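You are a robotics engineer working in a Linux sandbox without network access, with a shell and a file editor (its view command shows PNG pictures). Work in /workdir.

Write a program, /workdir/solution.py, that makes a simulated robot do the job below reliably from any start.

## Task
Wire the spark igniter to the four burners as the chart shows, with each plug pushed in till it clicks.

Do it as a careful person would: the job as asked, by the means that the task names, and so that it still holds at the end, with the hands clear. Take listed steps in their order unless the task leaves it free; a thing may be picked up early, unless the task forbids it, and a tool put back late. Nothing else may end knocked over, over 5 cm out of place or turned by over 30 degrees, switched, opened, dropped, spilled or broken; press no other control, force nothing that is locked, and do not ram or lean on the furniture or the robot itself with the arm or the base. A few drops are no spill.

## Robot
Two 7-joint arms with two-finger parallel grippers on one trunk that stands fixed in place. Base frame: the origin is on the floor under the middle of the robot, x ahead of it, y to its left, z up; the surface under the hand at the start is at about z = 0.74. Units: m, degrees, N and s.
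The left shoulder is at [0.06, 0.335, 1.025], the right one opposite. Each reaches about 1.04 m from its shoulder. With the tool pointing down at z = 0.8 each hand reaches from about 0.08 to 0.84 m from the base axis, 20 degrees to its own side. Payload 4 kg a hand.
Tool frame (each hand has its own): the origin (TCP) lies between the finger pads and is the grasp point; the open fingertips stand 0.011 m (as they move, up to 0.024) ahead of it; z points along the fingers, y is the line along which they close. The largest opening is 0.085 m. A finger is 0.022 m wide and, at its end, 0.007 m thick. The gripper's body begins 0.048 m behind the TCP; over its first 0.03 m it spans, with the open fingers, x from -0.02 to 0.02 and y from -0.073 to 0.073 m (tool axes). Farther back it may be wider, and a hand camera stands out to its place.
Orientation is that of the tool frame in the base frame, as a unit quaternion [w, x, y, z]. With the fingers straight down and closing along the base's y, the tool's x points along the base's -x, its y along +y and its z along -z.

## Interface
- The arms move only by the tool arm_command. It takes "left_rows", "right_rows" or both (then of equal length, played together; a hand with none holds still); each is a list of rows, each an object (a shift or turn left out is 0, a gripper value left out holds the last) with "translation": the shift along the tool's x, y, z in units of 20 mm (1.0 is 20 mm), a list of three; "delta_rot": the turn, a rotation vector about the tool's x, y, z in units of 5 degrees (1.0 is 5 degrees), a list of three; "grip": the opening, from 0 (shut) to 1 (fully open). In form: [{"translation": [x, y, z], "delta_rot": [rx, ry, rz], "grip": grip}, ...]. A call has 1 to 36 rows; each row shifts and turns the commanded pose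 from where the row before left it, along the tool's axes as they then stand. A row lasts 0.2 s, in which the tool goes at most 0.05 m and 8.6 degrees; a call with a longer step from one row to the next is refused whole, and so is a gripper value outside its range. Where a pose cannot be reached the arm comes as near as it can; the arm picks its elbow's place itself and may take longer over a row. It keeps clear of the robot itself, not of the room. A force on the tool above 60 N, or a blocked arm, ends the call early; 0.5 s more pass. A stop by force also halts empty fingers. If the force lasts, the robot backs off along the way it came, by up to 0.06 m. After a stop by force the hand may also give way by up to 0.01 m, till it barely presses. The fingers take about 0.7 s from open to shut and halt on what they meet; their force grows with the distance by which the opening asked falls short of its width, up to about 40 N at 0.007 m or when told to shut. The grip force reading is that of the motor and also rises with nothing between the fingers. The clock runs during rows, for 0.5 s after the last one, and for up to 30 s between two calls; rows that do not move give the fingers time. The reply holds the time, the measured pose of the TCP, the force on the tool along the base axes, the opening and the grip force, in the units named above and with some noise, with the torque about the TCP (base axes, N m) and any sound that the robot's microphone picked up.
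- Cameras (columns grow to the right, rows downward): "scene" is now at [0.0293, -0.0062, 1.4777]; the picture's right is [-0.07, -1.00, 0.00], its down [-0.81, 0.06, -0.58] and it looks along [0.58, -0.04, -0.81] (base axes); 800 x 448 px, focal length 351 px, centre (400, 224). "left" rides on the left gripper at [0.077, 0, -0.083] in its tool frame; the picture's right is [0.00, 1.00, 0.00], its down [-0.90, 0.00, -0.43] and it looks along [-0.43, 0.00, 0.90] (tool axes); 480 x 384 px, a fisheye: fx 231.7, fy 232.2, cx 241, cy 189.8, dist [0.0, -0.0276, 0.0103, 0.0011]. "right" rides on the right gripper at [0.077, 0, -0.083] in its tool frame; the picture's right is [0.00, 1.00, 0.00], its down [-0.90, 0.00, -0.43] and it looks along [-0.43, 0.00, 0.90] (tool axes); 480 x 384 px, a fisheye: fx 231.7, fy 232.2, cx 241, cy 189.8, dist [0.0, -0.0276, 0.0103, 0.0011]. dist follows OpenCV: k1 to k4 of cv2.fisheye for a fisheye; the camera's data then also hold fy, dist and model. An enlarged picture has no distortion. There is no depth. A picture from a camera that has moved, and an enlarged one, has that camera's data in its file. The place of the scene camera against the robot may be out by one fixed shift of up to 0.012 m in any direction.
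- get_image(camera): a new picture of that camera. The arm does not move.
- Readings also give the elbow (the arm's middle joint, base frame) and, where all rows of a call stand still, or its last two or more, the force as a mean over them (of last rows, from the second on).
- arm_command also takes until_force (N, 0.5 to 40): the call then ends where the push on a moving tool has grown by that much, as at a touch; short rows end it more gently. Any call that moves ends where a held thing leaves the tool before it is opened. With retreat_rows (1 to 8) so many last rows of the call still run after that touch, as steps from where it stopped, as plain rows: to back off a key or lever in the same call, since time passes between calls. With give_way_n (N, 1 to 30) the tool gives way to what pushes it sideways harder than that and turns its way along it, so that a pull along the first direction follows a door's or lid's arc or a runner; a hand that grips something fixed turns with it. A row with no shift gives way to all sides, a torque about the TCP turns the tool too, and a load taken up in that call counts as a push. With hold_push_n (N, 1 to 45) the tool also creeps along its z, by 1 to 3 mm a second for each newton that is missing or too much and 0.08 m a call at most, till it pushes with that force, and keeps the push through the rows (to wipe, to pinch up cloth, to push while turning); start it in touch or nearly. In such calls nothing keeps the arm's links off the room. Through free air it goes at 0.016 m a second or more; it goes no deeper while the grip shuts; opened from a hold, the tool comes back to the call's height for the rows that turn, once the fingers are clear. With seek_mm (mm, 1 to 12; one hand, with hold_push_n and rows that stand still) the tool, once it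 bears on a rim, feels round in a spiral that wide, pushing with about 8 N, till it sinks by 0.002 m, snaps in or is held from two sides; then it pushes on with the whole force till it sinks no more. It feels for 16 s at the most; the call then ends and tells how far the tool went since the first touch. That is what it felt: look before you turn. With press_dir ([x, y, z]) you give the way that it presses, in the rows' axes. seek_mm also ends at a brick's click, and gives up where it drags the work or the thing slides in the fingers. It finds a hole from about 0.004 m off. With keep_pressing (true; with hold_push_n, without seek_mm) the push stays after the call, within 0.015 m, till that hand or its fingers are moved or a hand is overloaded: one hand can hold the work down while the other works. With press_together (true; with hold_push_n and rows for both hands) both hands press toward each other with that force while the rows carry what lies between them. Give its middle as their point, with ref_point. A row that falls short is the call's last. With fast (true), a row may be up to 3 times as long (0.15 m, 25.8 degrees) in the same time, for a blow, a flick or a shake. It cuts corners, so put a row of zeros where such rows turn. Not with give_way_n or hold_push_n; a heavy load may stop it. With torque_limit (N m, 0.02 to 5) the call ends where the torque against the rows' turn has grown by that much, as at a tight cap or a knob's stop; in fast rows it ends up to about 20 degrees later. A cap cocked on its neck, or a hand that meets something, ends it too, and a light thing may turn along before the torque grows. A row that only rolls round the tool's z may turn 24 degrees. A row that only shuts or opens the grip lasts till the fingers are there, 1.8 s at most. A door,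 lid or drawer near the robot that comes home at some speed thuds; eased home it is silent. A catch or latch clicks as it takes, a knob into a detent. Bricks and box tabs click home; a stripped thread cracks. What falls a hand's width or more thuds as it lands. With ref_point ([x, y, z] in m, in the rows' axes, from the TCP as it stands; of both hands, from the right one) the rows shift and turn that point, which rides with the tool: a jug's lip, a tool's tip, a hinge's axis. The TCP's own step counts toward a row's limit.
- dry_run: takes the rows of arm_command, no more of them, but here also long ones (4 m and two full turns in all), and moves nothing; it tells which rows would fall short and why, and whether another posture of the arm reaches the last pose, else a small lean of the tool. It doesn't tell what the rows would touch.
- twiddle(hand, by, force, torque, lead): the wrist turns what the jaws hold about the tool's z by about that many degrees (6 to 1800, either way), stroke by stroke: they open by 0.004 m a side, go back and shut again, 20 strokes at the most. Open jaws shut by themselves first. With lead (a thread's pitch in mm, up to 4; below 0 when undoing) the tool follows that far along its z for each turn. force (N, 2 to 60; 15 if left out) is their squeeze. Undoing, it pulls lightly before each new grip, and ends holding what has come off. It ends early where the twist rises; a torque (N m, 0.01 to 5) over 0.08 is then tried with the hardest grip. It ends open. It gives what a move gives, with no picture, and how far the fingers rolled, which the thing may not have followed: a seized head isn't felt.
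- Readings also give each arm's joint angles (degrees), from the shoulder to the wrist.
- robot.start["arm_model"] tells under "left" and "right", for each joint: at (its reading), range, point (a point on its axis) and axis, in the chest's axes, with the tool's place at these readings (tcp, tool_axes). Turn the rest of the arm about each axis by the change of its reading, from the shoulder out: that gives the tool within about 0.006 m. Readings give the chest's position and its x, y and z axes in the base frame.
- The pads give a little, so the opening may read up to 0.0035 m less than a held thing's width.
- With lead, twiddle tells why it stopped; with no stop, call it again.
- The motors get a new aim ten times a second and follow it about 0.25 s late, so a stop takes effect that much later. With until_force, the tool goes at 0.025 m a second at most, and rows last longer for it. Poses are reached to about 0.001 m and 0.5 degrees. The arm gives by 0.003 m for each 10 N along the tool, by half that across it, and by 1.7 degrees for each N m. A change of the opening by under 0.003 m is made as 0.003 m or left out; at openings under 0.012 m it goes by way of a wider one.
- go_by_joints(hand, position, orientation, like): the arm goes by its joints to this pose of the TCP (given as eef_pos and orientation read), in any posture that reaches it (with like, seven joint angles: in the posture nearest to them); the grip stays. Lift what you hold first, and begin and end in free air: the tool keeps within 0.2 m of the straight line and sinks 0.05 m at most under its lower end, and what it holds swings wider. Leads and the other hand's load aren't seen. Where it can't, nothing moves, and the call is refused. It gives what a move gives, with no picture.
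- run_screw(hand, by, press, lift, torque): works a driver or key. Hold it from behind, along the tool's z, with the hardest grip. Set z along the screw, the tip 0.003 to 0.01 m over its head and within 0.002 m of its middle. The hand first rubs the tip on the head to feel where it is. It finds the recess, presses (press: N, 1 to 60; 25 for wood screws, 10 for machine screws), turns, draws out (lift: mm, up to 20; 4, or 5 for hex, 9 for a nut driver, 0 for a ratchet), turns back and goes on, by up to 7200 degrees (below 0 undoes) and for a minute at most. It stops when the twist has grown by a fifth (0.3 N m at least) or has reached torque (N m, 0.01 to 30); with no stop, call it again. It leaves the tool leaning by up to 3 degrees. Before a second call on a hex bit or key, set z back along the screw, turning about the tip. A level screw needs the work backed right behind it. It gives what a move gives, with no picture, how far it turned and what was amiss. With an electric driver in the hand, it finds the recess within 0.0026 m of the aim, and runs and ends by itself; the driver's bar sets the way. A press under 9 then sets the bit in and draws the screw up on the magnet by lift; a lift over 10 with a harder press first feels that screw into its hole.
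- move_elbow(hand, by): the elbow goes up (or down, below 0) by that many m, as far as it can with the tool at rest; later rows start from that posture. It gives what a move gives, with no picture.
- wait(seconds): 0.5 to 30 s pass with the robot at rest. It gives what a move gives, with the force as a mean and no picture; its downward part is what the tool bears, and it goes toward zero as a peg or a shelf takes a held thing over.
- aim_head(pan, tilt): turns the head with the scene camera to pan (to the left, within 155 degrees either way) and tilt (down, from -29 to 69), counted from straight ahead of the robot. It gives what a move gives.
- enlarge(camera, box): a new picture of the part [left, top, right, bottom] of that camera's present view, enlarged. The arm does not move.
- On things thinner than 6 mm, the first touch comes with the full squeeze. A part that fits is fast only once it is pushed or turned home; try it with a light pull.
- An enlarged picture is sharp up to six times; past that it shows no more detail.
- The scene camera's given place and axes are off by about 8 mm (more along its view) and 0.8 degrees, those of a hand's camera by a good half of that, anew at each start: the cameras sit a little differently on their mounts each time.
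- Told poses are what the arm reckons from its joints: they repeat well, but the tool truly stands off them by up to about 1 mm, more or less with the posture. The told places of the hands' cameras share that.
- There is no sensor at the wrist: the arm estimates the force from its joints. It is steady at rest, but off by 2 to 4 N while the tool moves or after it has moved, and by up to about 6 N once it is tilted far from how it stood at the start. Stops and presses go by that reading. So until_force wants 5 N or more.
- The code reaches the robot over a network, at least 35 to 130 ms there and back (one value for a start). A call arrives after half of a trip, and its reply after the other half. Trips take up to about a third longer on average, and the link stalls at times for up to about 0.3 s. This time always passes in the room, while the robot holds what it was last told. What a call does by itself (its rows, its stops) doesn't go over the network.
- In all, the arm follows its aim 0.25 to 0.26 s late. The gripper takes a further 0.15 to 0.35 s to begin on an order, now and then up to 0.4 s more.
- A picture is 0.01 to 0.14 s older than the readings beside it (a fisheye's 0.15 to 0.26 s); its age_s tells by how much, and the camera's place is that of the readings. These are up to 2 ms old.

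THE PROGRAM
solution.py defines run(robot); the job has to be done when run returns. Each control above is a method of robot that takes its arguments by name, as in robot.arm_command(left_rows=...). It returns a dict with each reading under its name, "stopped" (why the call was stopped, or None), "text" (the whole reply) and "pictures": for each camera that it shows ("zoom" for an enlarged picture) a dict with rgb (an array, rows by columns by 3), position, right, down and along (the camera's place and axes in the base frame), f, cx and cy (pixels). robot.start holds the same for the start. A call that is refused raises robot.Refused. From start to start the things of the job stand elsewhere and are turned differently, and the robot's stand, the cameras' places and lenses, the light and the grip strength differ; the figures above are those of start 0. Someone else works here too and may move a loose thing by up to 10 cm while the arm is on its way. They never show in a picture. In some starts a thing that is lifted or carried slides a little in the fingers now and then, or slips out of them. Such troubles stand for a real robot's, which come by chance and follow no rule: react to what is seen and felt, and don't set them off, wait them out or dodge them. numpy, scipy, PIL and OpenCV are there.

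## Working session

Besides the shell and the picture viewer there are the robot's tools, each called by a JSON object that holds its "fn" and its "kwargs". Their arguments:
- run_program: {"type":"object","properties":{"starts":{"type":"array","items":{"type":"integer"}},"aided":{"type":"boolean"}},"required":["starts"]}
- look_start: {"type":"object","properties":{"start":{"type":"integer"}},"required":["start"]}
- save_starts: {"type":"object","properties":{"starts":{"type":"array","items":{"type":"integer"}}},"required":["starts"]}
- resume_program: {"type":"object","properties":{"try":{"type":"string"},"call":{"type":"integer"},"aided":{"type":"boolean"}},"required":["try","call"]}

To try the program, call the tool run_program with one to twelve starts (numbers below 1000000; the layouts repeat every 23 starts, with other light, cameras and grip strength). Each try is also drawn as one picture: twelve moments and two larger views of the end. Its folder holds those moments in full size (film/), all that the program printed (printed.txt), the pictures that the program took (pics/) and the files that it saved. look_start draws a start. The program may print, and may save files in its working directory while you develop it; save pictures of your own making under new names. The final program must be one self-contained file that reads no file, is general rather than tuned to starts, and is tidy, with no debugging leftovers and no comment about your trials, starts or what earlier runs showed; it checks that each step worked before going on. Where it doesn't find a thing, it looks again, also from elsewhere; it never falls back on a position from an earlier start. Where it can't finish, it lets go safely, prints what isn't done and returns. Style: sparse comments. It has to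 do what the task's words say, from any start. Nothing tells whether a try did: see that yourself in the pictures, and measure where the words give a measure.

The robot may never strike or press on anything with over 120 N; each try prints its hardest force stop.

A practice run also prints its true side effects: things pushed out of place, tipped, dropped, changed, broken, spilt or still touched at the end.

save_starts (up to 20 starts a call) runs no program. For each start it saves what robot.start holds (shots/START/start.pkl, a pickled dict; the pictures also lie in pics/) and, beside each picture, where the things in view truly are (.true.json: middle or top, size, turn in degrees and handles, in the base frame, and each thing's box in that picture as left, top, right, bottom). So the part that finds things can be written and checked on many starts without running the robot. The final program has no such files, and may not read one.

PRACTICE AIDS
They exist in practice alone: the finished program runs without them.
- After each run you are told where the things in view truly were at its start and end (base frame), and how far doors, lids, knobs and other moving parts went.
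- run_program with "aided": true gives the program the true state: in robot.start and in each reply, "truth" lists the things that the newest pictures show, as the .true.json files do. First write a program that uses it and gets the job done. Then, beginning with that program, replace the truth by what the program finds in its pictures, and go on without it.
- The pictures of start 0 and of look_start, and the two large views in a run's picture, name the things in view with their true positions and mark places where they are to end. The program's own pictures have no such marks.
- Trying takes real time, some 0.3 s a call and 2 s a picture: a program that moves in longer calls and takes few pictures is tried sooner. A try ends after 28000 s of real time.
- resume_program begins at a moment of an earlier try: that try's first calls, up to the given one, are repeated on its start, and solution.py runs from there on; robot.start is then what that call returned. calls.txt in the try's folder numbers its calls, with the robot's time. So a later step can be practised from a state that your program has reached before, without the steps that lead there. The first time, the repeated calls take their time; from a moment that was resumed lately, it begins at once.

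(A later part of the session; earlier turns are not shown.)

View /workdir/v/a.png

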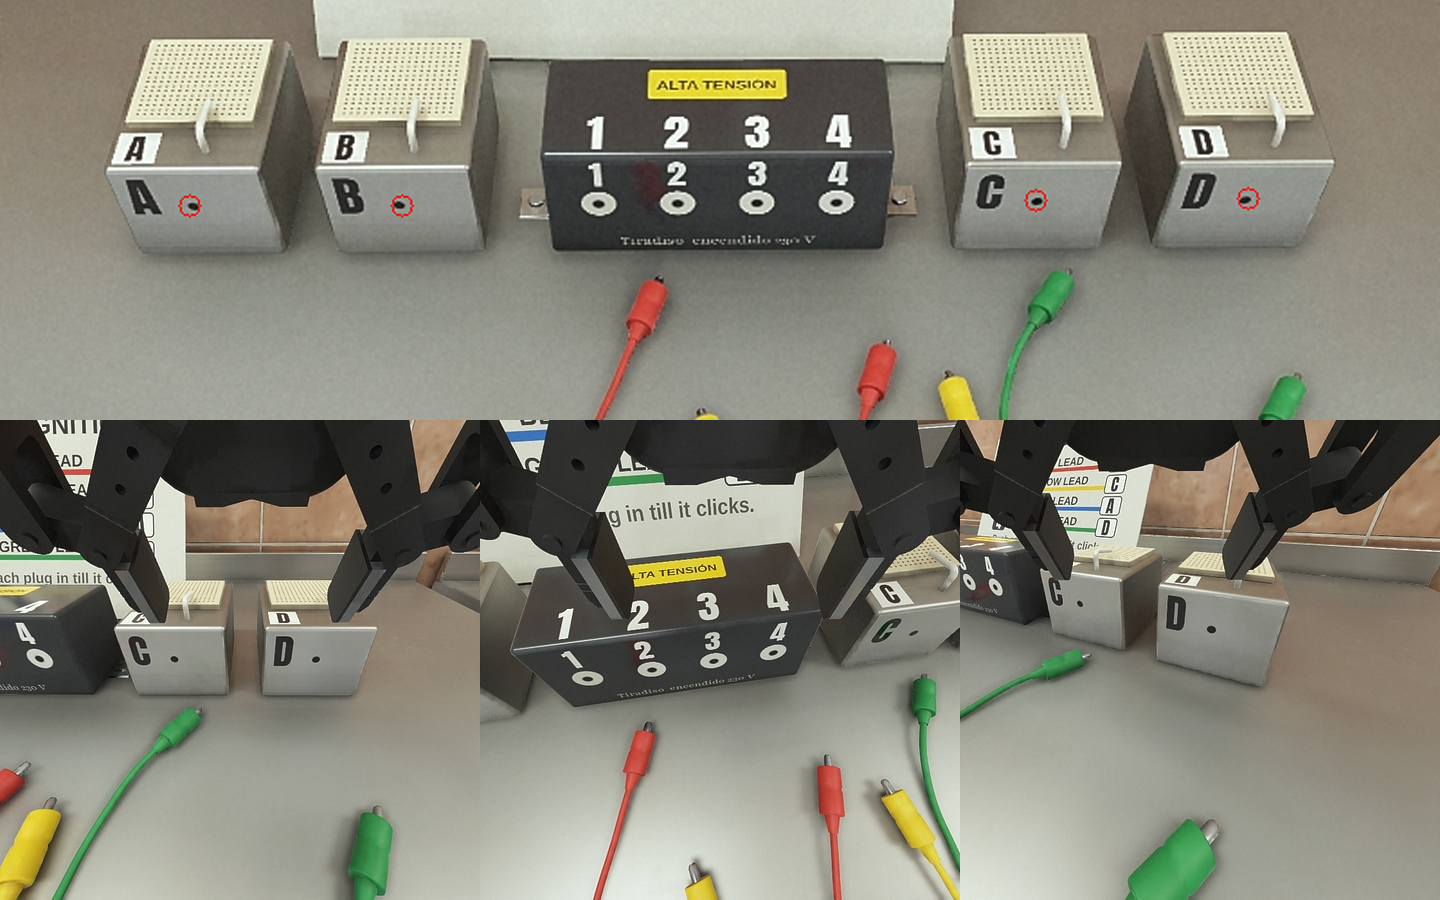

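```bash
cd /workdir/dev; wc -l p*.py; cat build.sh; cat p1_geom.py p2_rack.py
```

```text
  129 p1_geom.py
  148 p2_rack.py
  104 p3_plug.py
  160 p4_arm.py
  127 p5_bench.py
  548 p6_job.py
 1216 total
#!/bin/bash
# build.sh [experiment.py]  -> dev build;  build.sh final -> debugging lines stripped
cd /workdir/dev
if [ "$1" = final ]; then cat p[0-9]_*.py | grep -v '#DBG' > ../solution.py
else cat p[0-9]_*.py $1 > ../solution.py; fi
python3 -m py_compile ../solution.py && rm -rf ../__pycache__
"""Wire the spark igniter to the four burners as the chart shows."""
import itertools
import re
from functools import cached_property

import cv2
import numpy as np
from scipy import ndimage
from scipy.optimize import least_squares, linear_sum_assignment
from scipy.spatial.transform import Rotation

UP = np.array([0.0, 0.0, 1.0])
TABLE = 0.74
SOCKET_HEIGHT = 0.045
SOCKET_PITCH = 0.046
HOLE_RADIUS = 0.003
BOX_HEIGHT = 0.075
BOX_DEPTH = 0.13
PLUG_RADIUS = 0.008
PLUG_HALF = 0.015
PLUG_TIP = 0.025
CORD_RADIUS = 0.0022
HUES = {'red': (2, 12), 'yellow': (50, 15), 'green': (130, 40), 'blue': (216, 28)}


class Trouble(Exception):
    """A step did not work; the caller looks again and retries."""


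def unit(v):
    return v / np.linalg.norm(v)


def wrap(degrees):
    return (degrees + 180.0) % 360.0 - 180.0


def heading(yaw, pitch=0.0):
    a, b = np.radians(yaw), np.radians(pitch)
    return np.array([np.cos(a) * np.cos(b), np.sin(a) * np.cos(b), np.sin(b)])


def yaw_of(v):
    return float(np.degrees(np.arctan2(v[1], v[0])))


def tool_axes(yaw=0.0, tilt=0.0):
    """Fingers down and leaning ahead by tilt, with the camera behind them."""
    return Rotation.from_euler('ZY', [yaw, -tilt], degrees=True).as_matrix() @ np.diag([-1.0, 1.0, -1.0])


class View:
    """A picture with its camera; fix is a correction (shift, turn) in the camera's axes."""

    def __init__(self, picture, fix=None):
        self.picture = picture
        self.rgb = picture['rgb']
        self.focal = np.array([picture['f'], picture.get('fy', picture['f'])], float)
        self.centre = np.array([picture['cx'], picture['cy']], float)
        self.dist = picture['dist'] if picture.get('model') == 'fisheye' else None
        self.told = np.array([picture['right'], picture['down'], picture['along']], float)
        self.correct(np.zeros(6) if fix is None else fix)

    def correct(self, fix):
        self.position = np.array(self.picture['position'], float) + fix[:3] @ self.told
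        self.axes = Rotation.from_rotvec(fix[3:]).as_matrix() @ self.told
        return self

    def project(self, points):
        c = (np.asarray(points) - self.position) @ self.axes.T
        if self.dist is None:
            scale = 1.0 / np.maximum(c[..., 2], 1e-4)
        else:
            r = np.hypot(c[..., 0], c[..., 1]) + 1e-12
            t = np.arctan2(r, c[..., 2])
            scale = t * (1 + sum(k * t ** (2 * i + 2) for i, k in enumerate(self.dist))) / r
        return self.centre + self.focal * c[..., :2] * scale[..., None]

    def meet(self, pixels, point, normal):
        """Where the rays of an undistorted picture meet a plane."""
        xy = (np.asarray(pixels, float) - self.centre) / self.focal
        rays = xy @ self.axes[:2] + self.axes[2]
        return self.position + rays * (((point - self.position) @ normal) / (rays @ normal))[..., None]

    def sample(self, image, points, outside=0.0):
        uv = self.project(points).astype(np.float32)
        grid = uv.reshape(-1, uv.shape[-2], 2) if uv.ndim > 2 else uv[None]
        out = cv2.remap(image, grid[..., 0], grid[..., 1], cv2.INTER_LINEAR, borderValue=(outside,) * 3)
        return out.reshape(uv.shape[:-1] + image.shape[2:])

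    def grey(self):
        return cv2.cvtColor(self.rgb, cv2.COLOR_RGB2GRAY).astype(np.float32)

    @cached_property
    def masks(self):
        """Where each lead's colour shows, with the colour cast taken out."""
        rgb = cv2.GaussianBlur(self.rgb.astype(np.float32) / 255, (0, 0), 0.7)
        _, saturation, value = cv2.split(cv2.cvtColor(rgb, cv2.COLOR_RGB2HSV))
        neutral = (saturation < 0.28) & (value > 0.25) & (value < 0.95)
        level = 0.5
        if neutral.mean() > 0.03:
            cast = np.median(rgb[neutral] / rgb[neutral].mean(1, keepdims=True), axis=0)
            rgb, level = rgb / cast, np.median(value[neutral])
        hue, saturation, value = cv2.split(cv2.cvtColor(rgb, cv2.COLOR_RGB2HSV))
        chroma, masks = saturation * value, {}
        for colour, (middle, width) in HUES.items():
            tinted = (abs(wrap(hue - middle)) < width) & (saturation > 0.18) & (chroma > 0.14 * level)
            peak = cv2.dilate(chroma * tinted, np.ones((7, 7), np.uint8))
            near = cv2.dilate((tinted & (saturation > 0.45)).astype(np.uint8), np.ones((5, 5), np.uint8)) > 0
            mask = tinted & near & (chroma > np.where(saturation > 0.6, 0.25, 0.42) * peak)
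            core = mask & (saturation > 0.5) & (chroma > 0.35 * level)
            labels, _ = ndimage.label(mask)
            masks[colour] = np.isin(labels, np.unique(labels[core])) & (labels > 0)
        return masks


def lattice(origin, u, v, us, vs):
    """Points of a plane, rows along v and columns along u."""
    return origin + us[None, :, None] * u + vs[:, None, None] * v


def circle(radius, side, count=12):
    a = np.arange(count) * 2 * np.pi / count
    return radius * (np.cos(a)[:, None] * side + np.sin(a)[:, None] * UP)


np.set_printoptions(precision=4, suppress=True, linewidth=200); _say = print; _log = []  #DBG
def print(*a):  #DBG
    with open('log.txt', 'a') as f: _say(*a, file=f)  #DBG
# ---------------------------------------------------------------- sockets and chart

def hole_response(view, grey, points, side, kind):
    """How much each point of an upright face looks like a socket: dark, with light all round it.

    kind is 'ringed' (a light ring on a dark face), 'plain' (a light face) or 'either'.
    """
    def around(radius):
        return np.array([view.sample(grey, points + d, np.nan) for d in circle(radius, side)])
    light = np.sort(around(0.0068), axis=0)[1]
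    if kind == 'plain':
        light = np.minimum(light, around(0.011).min(0))
    score = light - view.sample(grey, points, np.nan)
    if kind == 'ringed':
        score = np.minimum(score, light - np.median(around(0.015), axis=0))
    return np.nan_to_num(score / (light + 10), nan=-1.0)


def find_igniter(view, around, span, height):
    """The middle of the four ringed sockets and the yaw of their row, or None."""
    step = 0.001
    xs, ys = np.arange(-span[0], span[0], step), np.arange(-span[1], span[1], step)
    origin = np.array([around[0], around[1], height])
    points = lattice(origin, np.array([0, 1.0, 0]), np.array([1.0, 0, 0]), ys, xs)
    score = hole_response(view, view.grey(), points, np.array([0, 1.0, 0]), 'ringed')
    score = ndimage.maximum_filter(score, 3)
    best = (0.0, None, None)
    for yaw, scale in itertools.product(np.arange(-20, 20.1, 1.0), (0.97, 1.0, 1.03)):
        shifts = np.rint(np.outer(np.arange(4) - 1.5, heading(yaw + 90)[:2]) * SOCKET_PITCH * scale / step).astype(int)
        four = np.array([np.roll(score, -s, (0, 1)) for s in shifts])
        total = four.mean(0) + four.min(0)
        i = np.unravel_index(total.argmax(), total.shape)
        if total[i] > best[0]:
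            best = (total[i], points[i], yaw)
    return best[1:] if best[0] > 0.45 else None


def hole_centre(view, guess, side, reach, kind):
    """The pixel of the round dark hole near guess, or None."""
    step = 0.00025
    grey = view.grey()
    coarse = np.arange(-reach, reach + 1e-6, 2 * step)
    points = lattice(guess, side, UP, coarse, coarse)
    score = cv2.GaussianBlur(hole_response(view, grey, points, side, kind), (0, 0), 1.5)
    i = np.unravel_index(score.argmax(), score.shape)
    if score[i] < 0.2:
        return None
    centre, fine = points[i], np.arange(-0.0065, 0.00651, step)
    radius = np.hypot(*np.meshgrid(fine, fine))
    for _ in range(3):
        points = lattice(centre, side, UP, fine, fine)
        patch = view.sample(grey, points, np.nan)
        if np.isnan(patch).any():
            return None
        light, dark = np.median(patch[(radius > 0.005) & (radius < 0.0065)]), np.percentile(patch[radius < 0.003], 10)
        weight = np.clip((light - patch) / max(light - dark, 1.0) * 2 - 0.5, 0, 1)
        spill = weight[(radius > 0.005) & (radius < 0.0065)].mean()
        weight[radius > 0.005] = 0
        if weight.sum() < 1:
            return None
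        centre = (points * weight[..., None]).sum((0, 1)) / weight.sum()
    size = np.sqrt(weight.sum() / np.pi) * step
    return view.project(centre) if spill < 0.1 and 0.6 < size / HOLE_RADIUS < 1.3 else None


def find_burners(view, middle, yaw):
    """The burners' sockets, from left to right along the igniter's row."""
    side, along = heading(yaw + 90), np.arange(-0.45, 0.45, 0.0005)
    points = lattice(middle, side, UP, along, np.arange(-0.02, 0.02, 0.0005))
    score = hole_response(view, view.grey(), points, side, 'plain')
    score[:, abs(along) < 0.13] = -1
    found = []
    while len(found) < 4 and score.max() > 0.15:
        i = np.unravel_index(score.argmax(), score.shape)
        found.append(view.meet(view.project(points[i]), middle, UP))
        score[:, abs(along - along[i[1]]) < 0.09] = -1
    return sorted(found, key=lambda p: -p @ side)


def row_yaw(points):
    way = np.linalg.svd(points[:, :2] - points[:, :2].mean(0))[2][0]
    return wrap(yaw_of(way * np.sign(way[1])) - 90)


def glyph(patch, seed, light=False):
    """The printed sign nearest to the seed pixel, scaled to a standard size."""
    patch = patch.max() - patch if light else patch
    level = (np.percentile(patch, 3) + np.percentile(patch, 75)) / 2
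    _, labels, stats, centres = cv2.connectedComponentsWithStats((patch < level).astype(np.uint8))
    rows, columns = patch.shape
    whole = [i for i, (x, y, w, h, area) in enumerate(stats)
             if i and x and y and x + w < columns and y + h < rows and h > 0.3 * rows and area > 0.25 * w * h]
    if not whole:
        raise Trouble('a sign cannot be read')
    x, y, w, h, _ = stats[min(whole, key=lambda i: np.linalg.norm(centres[i] - seed))]
    sign = cv2.GaussianBlur(cv2.resize(patch[y:y + h, x:x + w], (24, 40), interpolation=cv2.INTER_AREA), (0, 0), 0.8)
    return unit((sign - sign.mean()).ravel())


def face_sign(view, centre, yaw, half, light=False):
    us, vs = np.arange(-half[0], half[0], 0.0004), np.arange(-half[1], half[1], 0.0004)
    patch = view.sample(view.grey(), lattice(centre, heading(yaw - 90), -UP, us, vs))
    return glyph(patch, np.array(patch.shape[::-1]) / 2, light)


def pair_signs(wanted, found):
    """For each sign of the chart, the index of the like sign on the parts."""
    likeness = np.array(wanted) @ np.array(found).T
    rows, columns = linear_sum_assignment(-likeness)
    if likeness[rows, columns].min() < 0.5:
        raise Trouble('the signs on the chart and on the parts do not match')
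    return list(columns)


def chart_lines(view):
    """The chart's coloured lines from the top down, as (colour, left end, right end) in pixels."""
    options = {}
    for colour, mask in view.masks.items():
        count, labels, stats, _ = cv2.connectedComponentsWithStats(mask.astype(np.uint8))
        options[colour] = []
        for i in np.flatnonzero(stats[1:, 2] > 30) + 1:
            points = np.argwhere(labels == i)[:, ::-1].astype(float)
            spread, ways = np.linalg.eigh(np.cov(points.T))
            half = ways[:, 1] * np.sign(ways[0, 1]) * np.sqrt(3 * spread[1])
            if spread[1] > 200 * spread[0] and abs(half[1]) < 0.5 * half[0]:
                options[colour].append((colour, points.mean(0) - half, points.mean(0) + half))
    for lines in itertools.product(*options.values()):
        lines = sorted(lines, key=lambda line: line[1][1])
        lengths = np.array([np.linalg.norm(b - a) for _, a, b in lines])
        gaps = np.linalg.norm(np.diff([a + b for _, a, b in lines], axis=0), axis=1) / 2
        if lengths.min() > 0.8 * lengths.max() and gaps.min() > 0.7 * gaps.max() and gaps.max() < 0.3 * lengths.min():
            return lines
    raise Trouble('the chart is not in view')


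def chart_rows(view):
    """For each line of the chart: its colour, the number at its left end and the letter at its right end."""
    lines = chart_lines(view)
    flat = np.float32([(x, 100 + 60 * row) for row in range(4) for x in (100, 500)])
    to_flat, _ = cv2.findHomography(np.float32([end for line in lines for end in line[1:]]), flat)
    sheet = cv2.warpPerspective(view.grey(), to_flat, (600, 380), flags=cv2.INTER_CUBIC)
    rows = []
    for row, (colour, _, _) in enumerate(lines):
        strip = sheet[64 + 60 * row:120 + 60 * row]
        rows.append((colour, glyph(strip[:, 44:94], (25, 30), light=True), glyph(strip[:, 509:559], (25, 30))))
    return rows
```

```bash
cd /workdir/dev; cat p3_plug.py p4_arm.py
```

```text
# ---------------------------------------------------------------- plugs

class Plug:
    def __init__(self, colour, centre, yaw, pitch=0.0, score=0.0):
        self.colour, self.centre, self.yaw, self.pitch, self.score = colour, np.array(centre), yaw, pitch, score

    @property
    def axis(self):
        return heading(self.yaw, self.pitch)


def outline(view, centre, axis, behind, held=False):
    """Points on the edge of a plug as a camera sees it, without its sides where fingers hide them."""
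    offset = view.position - centre
    toward = offset - (offset @ axis) * axis
    near, across = unit(toward), unit(np.cross(axis, toward))
    limb = np.arccos(min(PLUG_RADIUS / np.linalg.norm(toward), 0.9))

    def ring(t, radius, angles):
        return centre + t * axis + radius * (np.outer(np.cos(angles), near) + np.outer(np.sin(angles), across))
    sides = [] if held else [ring(t, PLUG_RADIUS, [-limb, limb]) for t in np.linspace(-0.013, 0.013, 9)]
    front = np.linspace(-1, 1, 13) * (0.8 if held else 1.2) if behind[0] else np.pi + np.r_[-1.3:-0.6:6j, 0.6:1.3:7j]
    rear = np.outer((-1, 1), np.linspace(0.68, 1.15 if held else 1.3, 6)).ravel() + (np.pi if behind[1] else 0)
    ends = [ring(t, PLUG_RADIUS - 0.0003, a) for t, a in ((PLUG_HALF - 0.0004, front), (0.0004 - PLUG_HALF, rear))]
    sleeve = [ring(t, np.interp(t, [-0.025, -0.015], [0.003, 0.0045]), [-limb, limb]) for t in (-0.0245, -0.0235)]
    return np.vstack(sides + ends + sleeve)


def edge_distance(mask):
    inside = cv2.distanceTransform(mask.astype(np.uint8), cv2.DIST_L2, 5)
    outside = cv2.distanceTransform((~mask).astype(np.uint8), cv2.DIST_L2, 5)
    return cv2.GaussianBlur(np.minimum(np.where(mask, 0.5 - inside, outside - 0.5), 200), (0, 0), 1.0)


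def fit_plug(views, guess, spread, held=False):
    """Refine a plug's pose on its outline; spread says how far centre, yaw and pitch may stray.

    The score is the share of the outline that lies on an edge of the plug's colour.
    """
    start = np.r_[guess.centre * 1000, guess.yaw, guess.pitch]
    spread = np.array(spread) * [1000, 1000, 1000, 1, 1]
    fields = [edge_distance(view.masks[guess.colour]) for view in views]
    ranges = [(view.position - guess.centre) @ guess.axis for view in views]

    def misses(x):
        centre, axis, out = x[:3] / 1000, heading(x[3], x[4]), []
        for view, field, t in zip(views, fields, ranges):
            pixels = view.project(outline(view, centre, axis, (t < PLUG_HALF, t < -PLUG_HALF), held))
            size = 1000 * ((guess.centre - view.position) @ view.axes[2]) / view.focal[0]
            out.append(size * ndimage.map_coordinates(field, pixels.T[::-1], order=1, mode='nearest'))
        return np.concatenate(out)

    def residuals(x, soft):
        m = misses(x)
        return np.r_[np.sign(m) * soft * np.sqrt(np.log1p((m / soft) ** 2)) / 0.3, (x - start) / spread]
    x = start
    for soft in (3.0, 1.0, 0.3):
        x = x + least_squares(lambda d: residuals(x + d - 1, soft), np.ones(5), diff_step=0.02, max_nfev=25).x - 1
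    return Plug(guess.colour, x[:3] / 1000, wrap(x[3]), x[4], float(np.mean(abs(misses(x)) < 0.7)))


def erase(view, mask, centre, yaw):
    """Take a plug out of a mask."""
    ring = circle(PLUG_RADIUS + 0.002, heading(yaw + 90))
    shell = np.vstack([centre + ring + t * heading(yaw) for t in (-0.022, 0.017)])
    if ((shell - view.position) @ view.axes[2]).min() > 0.05:
        cv2.fillConvexPoly(mask, cv2.convexHull(np.rint(view.project(shell)).astype(np.int32)), 0)


def plug_candidates(view, mask, colour, points):
    """Plugs that a colour's mask shows on a level 1 mm lattice (rows along x, columns along y), best first."""
    flat = (view.sample(mask, points) > 0.5).astype(np.uint8)
    depth = cv2.distanceTransform(np.pad(flat, 1), cv2.DIST_L2, 5)[1:-1, 1:-1]
    labels, count = ndimage.label(ndimage.binary_dilation(depth > 4.6, iterations=3))
    groups = [(0.3, itertools.product((-0.012, -0.006, 0, 0.006, 0.012), [0])),
              (0.45, itertools.product((-0.012, -0.006, 0, 0.006, 0.012), (-0.006, 0.006))),
              (0.25, itertools.product((-0.02, -0.024, -0.028, -0.033, -0.038), [0])),
              (-0.4, itertools.product((-0.01, 0, 0.01), (-0.0115, 0.0115))),
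              (-0.3, itertools.product((-0.026, -0.032), (-0.007, 0.007))),
              (-0.4, [(0.024, 0), (0.029, 0), (0.034, 0), (0.026, -0.004), (0.026, 0.004)])]
    groups = [(weight, np.array(list(probes))) for weight, probes in groups]
    weights = np.concatenate([np.full(len(probes), weight / len(probes)) for weight, probes in groups])
    probes, yaws = np.vstack([probes for _, probes in groups]), np.arange(-180, 180, 6.0)
    shapes = np.array([np.outer(probes[:, 0], heading(a)) + np.outer(probes[:, 1], heading(a + 90)) for a in yaws])
    mask, found = cv2.GaussianBlur(mask, (0, 0), 1.0), []
    for i in range(1, count + 1):
        centres = points[::2, ::2][labels[::2, ::2] == i]
        for _ in range(2 if 0 < len(centres) < 500 else 0):
            score = view.sample(mask, centres[:, None, None] + shapes[None]) @ weights
            if score.max() < 0.45:
                break
            j, k = np.unravel_index(score.argmax(), score.shape)
            same = (np.linalg.norm(centres - centres[j], axis=1) < 0.01)[:, None] & (abs(wrap(yaws - yaws[k])) <= 30)
            js, ks = np.nonzero(same & (score > score.max() - 0.02))
            found.append(Plug(colour, centres[js].mean(0), yaws[k] + wrap(yaws[ks] - yaws[k]).mean(), 0.0, score.max()))
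            erase(view, mask, found[-1].centre, found[-1].yaw)
    return sorted(found, key=lambda plug: -plug.score)


def level_lattice(centre, half_x, half_y):
    return lattice(np.asarray(centre, float), heading(90), heading(0),
                   np.arange(-half_y, half_y, 0.001), np.arange(-half_x, half_x, 0.001))


# ---------------------------------------------------------------- arms

FULL_OPENING = 0.085
FINGER_TIP = 0.024
FINGER_HALF = 0.011
REST_JOINTS = [-89, 39, -113, 101, 36, 95, 154]


def rows_between(start, end, step, turn):
    (p0, r0), (p1, r1) = start, end
    spin = Rotation.from_matrix(r0.T @ r1).as_rotvec()
    count = int(max(1, np.ceil(np.linalg.norm(p1 - p0) / step), np.ceil(np.degrees(np.linalg.norm(spin)) / turn)))
    frames = [r0 @ Rotation.from_rotvec(spin * i / count).as_matrix() for i in range(count)]
    return [{'translation': (r.T @ (p1 - p0) / count / 0.02).tolist(),
             'delta_rot': (np.degrees(spin) / count / 5).tolist()} for r in frames]


def enlarged(robot, camera, whole, points, fix):
    """An enlarged picture that holds the given points; whole is the camera's full view as it stands."""
    pixels = whole.project(np.asarray(points).reshape(-1, 3))
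    size = np.array(whole.rgb.shape[1::-1], float)
    shape = size if camera == 'scene' else np.full(2, size.min())
    half = shape / 2 * np.clip((np.ptp(pixels, axis=0) / shape).max(), 1 / 6, 1)
    middle = np.clip((pixels.min(0) + pixels.max(0)) / 2, half, size - half)
    box = [int(v) for v in np.rint(np.r_[middle - half, middle + half])]
    return View(robot.enlarge(camera=camera, box=box)['pictures']['zoom'], fix)


def cube(centre, half):
    return centre + np.array(list(itertools.product((-1, 1), repeat=3))) * half


class Arm:
    def __init__(self, robot, name, sounds):
        self.robot, self.name, self.sounds = robot, name, sounds
        self.sign = 1 if name == 'left' else -1
        self.note(robot.start)
        self.aim = self.pose
        self.fix = np.zeros(6)
        self.sockets = None
        position, axes = self.pose
        self.camera = robot.start['pictures'][name]
        self.mount = {key: axes.T @ self.camera[key] for key in ('right', 'down', 'along')}
        self.lens = axes.T @ (self.camera['position'] - position)
        model = robot.start['arm_model'][name]
        shoulder, elbow, wrist = (np.array(model['point'][i]) for i in (1, 3, 5))
        self.shoulder = shoulder + robot.start['chest position']
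        self.span = np.linalg.norm(elbow - shoulder) + np.linalg.norm(wrist - elbow)
        self.hand_length = np.linalg.norm(model['tcp'] - wrist)

    def note(self, reply):
        w, x, y, z = reply[self.name + '_orientation']
        self.pose = (np.array(reply[self.name + '_eef_pos']), Rotation.from_quat([x, y, z, w]).as_matrix())
        self.force = np.array(reply[self.name + '_wrist_force'])
        self.width = reply[self.name + '_grip_width']
        self.reply = reply
        if reply.get('heard'):
            self.sounds.append(str(reply['heard']))
            print('   heard', reply['heard'], reply['clock'])  #DBG
        return reply['stopped']

    def slack(self, position, axes):
        """How much reach the arm has left at this pose."""
        return self.span - np.linalg.norm(position - self.hand_length * axes[:, 2] - self.shoulder)

    def command(self, rows, **options):
        stopped = self.note(self.robot.arm_command(**{self.name + '_rows': rows}, **options))
        if stopped:
            self.aim = self.pose
            print('   stop', self.name, self.reply['clock'], self.pose[0], self.force, stopped[15:80])  #DBG
        return stopped

    def move(self, *poses, step=0.035, turn=7.0, opening=None, **options):
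        """Straight through the poses; returns why it stopped, if it did."""
        rows = []
        for start, end in zip((self.aim,) + poses, poses):
            rows += rows_between(start, end, step, turn)
        if opening is not None:
            rows[0]['grip'] = opening / FULL_OPENING
        self.aim = poses[-1]
        for i in range(0, len(rows), 36):
            stopped = self.command(rows[i:i + 36], **options)
            if stopped:
                return stopped
        return None

    def go(self, *poses, within=0.003, **options):
        """A move through free air that has to arrive."""
        stopped = self.move(*poses, **options)
        if not stopped and self.error(poses[-1]) > within:
            self.settle()
            if self.error(poses[-1]) > within:
                print('   short', self.name, poses[-1][0], self.pose[0], round(self.error(poses[-1]), 4))  #DBG
                self.aim = self.pose
                stopped = self.move(poses[-1], **options)
        if stopped or self.error(poses[-1]) > 2 * within:
            self.aim = self.pose
            raise Trouble(f'the {self.name} hand did not get where it should')

    def error(self, pose):
        turn = Rotation.from_matrix(pose[1].T @ self.pose[1]).magnitude()
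        return max(np.linalg.norm(pose[0] - self.pose[0]), 0.1 * turn)

    def shifted(self, shift):
        return self.aim[0] + shift, self.aim[1]

    def settle(self):
        self.note(self.robot.wait(seconds=0.5))

    def grip(self, opening):
        self.command([{'grip': opening / FULL_OPENING}])

    def look(self, points):
        self.settle()
        position, axes = self.pose
        whole = dict(self.camera, position=position + axes @ self.lens, **{k: axes @ v for k, v in self.mount.items()})
        return enlarged(self.robot, self.name, View(whole, self.fix), points, self.fix)

    def travel(self, pose, height, **options):
        """To a pose by way of a safe height."""
        here, there = self.aim[0].copy(), pose[0].copy()
        here[2], there[2] = max(here[2], height), max(there[2], height)
        way = [(here, self.aim[1])] if here[2] > self.aim[0][2] + 0.001 else []
        way += [(there, pose[1])] if there[2] > pose[0][2] + 0.001 else []
        self.go(*way, pose, **options)

    def park(self, table):
        """Out of the head's view, in the posture that leaves the wrist free to turn."""
        rest = np.array([0.33, 0.45 * self.sign, 1.08]), tool_axes()
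        try:
            if self.error(rest) > 0.03:
                self.travel(rest, table + 0.16, within=0.015)
        except Trouble:
            if self.pose[0][2] < table + 0.15:
                raise
        if self.error(rest) > 0.03 or abs(np.subtract(self.reply[self.name + '_joint angles'], REST_JOINTS)).max() > 50:
            print('   by joints', self.name, self.pose[0], self.reply[self.name + '_joint angles'])  #DBG
            self.note(self.robot.go_by_joints(hand=self.name, position=rest[0].tolist(), orientation=[0, 0, 1, 0], like=REST_JOINTS))
            self.aim = self.pose
            print('   now', self.pose[0], self.reply[self.name + '_joint angles'])  #DBG


def adjust(sightings, sockets, spread):
    """Camera correction and socket places that best explain (view, socket index, pixel) sightings."""
    scale = np.r_[[0.006] * 3, [0.01] * 3, np.full(sockets.size, spread)]

    def residuals(x, soft):
        fix, places = (x * scale)[:6], sockets + (x * scale)[6:].reshape(-1, 3)
        for view in {view for view, _, _ in sightings}:
            view.correct(fix)
        misses = np.concatenate([(view.project(places[i]) - pixel) / 0.5 for view, i, pixel in sightings])
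        return np.r_[np.sign(misses) * soft * np.sqrt(np.log1p((misses / soft) ** 2)), x]
    x = np.zeros(len(scale))
    for soft in (100.0, 2.0):
        x = least_squares(residuals, x, args=(soft,)).x
    worst = residuals(x, 2.0)[:2 * len(sightings)]  #DBG
    if len(sightings) > 21: print('   adjust', len(sightings), (x * scale)[:3] * 1000, np.degrees((x * scale)[3:6]), 'rms', worst.std() / 2, abs(worst).max() / 2)  #DBG
    return (x * scale)[:6], sockets + (x * scale)[6:].reshape(-1, 3)
```

```bash
cd /workdir/dev; cat p5_bench.py
```

```text
# ---------------------------------------------------------------- the bench

class Bench:
    """What is known of the bench. Sockets 0 to 3 are the igniter's, 4 to 7 the burners', from the left."""

    def __init__(self, robot):
        self.robot = robot
        self.sounds = []
        self.arms = [Arm(robot, name, self.sounds) for name in ('left', 'right')]
        self.scene_fix = np.zeros(6)
        self.scene = None
        self.gaze = None
        self.sockets = None
        self.yaw = 0.0
        self.table = TABLE
        self.wiring = {}
        self.seated = {}

    @property
    def normal(self):
        return heading(self.yaw)

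    @property
    def side(self):
        return heading(self.yaw + 90)

    def depth(self, points):
        """How far points lie behind the fronts of the boxes."""
        return (points - self.sockets.mean(0)) @ self.normal

    def aim_head(self, pan, tilt):
        self.robot.aim_head(pan=pan, tilt=tilt)
        self.scene = self.robot.get_image(camera='scene')['pictures']['scene']

    def look(self, points):
        return enlarged(self.robot, 'scene', View(self.scene, self.scene_fix), points, self.scene_fix)

    def survey(self):
        for arm in self.arms:
            arm.park(self.table)
        for pan, tilt in ((0, 52), (8, 46), (-8, 48), (20, 52), (-20, 52)):
            self.gaze = pan, tilt
            self.aim_head(pan, tilt)
            try:
                sightings = self.find_sockets()
                self.read_chart()
                break
            except Trouble as trouble:
                print('looking again:', trouble)
        else:
            raise Trouble('the igniter, the burners and the chart were not all found')
        for arm in self.arms:
            self.calibrate(arm)
            arm.park(self.table)
        self.sockets = np.array([np.nanmean([arm.sockets[i] for arm in self.arms], axis=0) for i in range(8)])
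        if np.isnan(self.sockets).any():
            raise Trouble('a socket was not seen from close by')
        for arm in self.arms:
            arm.sockets = np.where(np.isnan(arm.sockets), self.sockets, arm.sockets)
        self.yaw = row_yaw(self.sockets)
        self.table = self.sockets[:, 2].mean() - SOCKET_HEIGHT
        self.scene_fix, _ = adjust(sightings, self.sockets, 0.0005)
        print('sockets', self.yaw, self.table, '\n', np.hstack([arm.sockets for arm in self.arms]), self.wiring)  #DBG

    def find_sockets(self):
        height = TABLE + SOCKET_HEIGHT
        view = self.look(cube(np.array([0.68, 0, height]), [0.2, 0.5, 0]))
        igniter = find_igniter(view, (0.68, 0), (0.25, 0.35), height)
        if igniter is None:
            raise Trouble('the igniter is not in view')
        view = self.look(cube(igniter[0], [0.05, 0.42, 0]))
        middle, yaw = find_igniter(view, igniter[0], (0.04, 0.12), height) or igniter
        burners = find_burners(view, middle, yaw)
        if len(burners) < 4:
            raise Trouble('not all burners are in view')
        self.yaw = row_yaw(np.array(burners))
        self.sockets = np.array([middle + (1.5 - i) * SOCKET_PITCH * self.side for i in range(4)] + burners)
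        if abs(self.depth(self.sockets)).max() > 0.01:
            raise Trouble('the sockets do not lie in a row')
        self.numbers = [face_sign(view, p + 0.023 * UP, self.yaw, (0.015, 0.0145), light=True) for p in self.sockets[:4]]
        self.letters = [face_sign(view, p + 0.028 * self.side + 0.007 * UP, self.yaw, (0.016, 0.024)) for p in burners]
        pixels = [hole_centre(view, p, self.side, 0.004, 'either') for p in self.sockets]
        return [(view, i, view.project(self.sockets[i]) if pixel is None else pixel) for i, pixel in enumerate(pixels)]

    def read_chart(self):
        behind = self.sockets.mean(0) + 0.22 * self.normal + 0.11 * UP
        colours, numbers, letters = zip(*chart_rows(self.look(cube(behind, [0.08, 0.34, 0.12]))))
        ends = zip(pair_signs(numbers, self.numbers), pair_signs(letters, self.letters))
        self.wiring = {colour: (int(number), 4 + int(letter)) for colour, (number, letter) in zip(colours, ends)}

    def calibrate(self, arm):
        """Measure the sockets and the hand camera's true mounting from several sides."""
        stations = [(0.02, 0, 30, 0.25), (0.24, 0, 30, 0.19), (0.0, -25, 42, 0.18), (0.12, 30, 25, 0.19),
                    (0.03, 10, 8, 0.2), (0.25, -22, 38, 0.18), (0.22, 15, 20, 0.2), (0.05, 0, 35, 0.17)]
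        own = [i for i in range(8) if i < 4 or (self.sockets[i] - self.sockets[:4].mean(0)) @ self.side * arm.sign > 0]
        guess, places, sightings = self.sockets.copy(), self.sockets.copy(), []
        for number, (offset, yaw, tilt, distance) in enumerate(stations):
            target = places[:4].mean(0) + offset * arm.sign * self.side
            axes = tool_axes(self.yaw + yaw * arm.sign, tilt)
            camera = target - distance * (axes @ arm.mount['along'])
            try:
                arm.travel((camera - axes @ arm.lens, axes), 0.0, opening=FULL_OPENING)
            except Trouble:
                continue
            view = arm.look(cube(target, [0.03, 0.12, 0.03]))
            if not sightings:
                igniter = find_igniter(view, places[:4].mean(0), (0.06, 0.13), places[:4, 2].mean())
                if igniter is None:
                    continue
                guess = places = places + igniter[0] - places[:4].mean(0)
            for i in own:
                known = any(j == i for _, j, _ in sightings)
                reach = 0.016 if i >= 4 and not known else 0.01
                pixel = hole_centre(view, places[i], self.side, reach, 'ringed' if i < 4 else 'plain')
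                if pixel is not None:
                    sightings.append((view, i, pixel))
            if sightings:
                arm.fix, places = adjust(sightings, guess, 0.02)
            counts = np.bincount([i for _, i, _ in sightings], minlength=8)
            if number >= 5 and counts[own].min() >= 2:
                break
        if not sightings:
            raise Trouble(f'the {arm.name} hand does not see the igniter')
        print('   counts', counts)  #DBG
        arm.sockets = np.where((counts >= 2)[:, None], places, np.nan)
```

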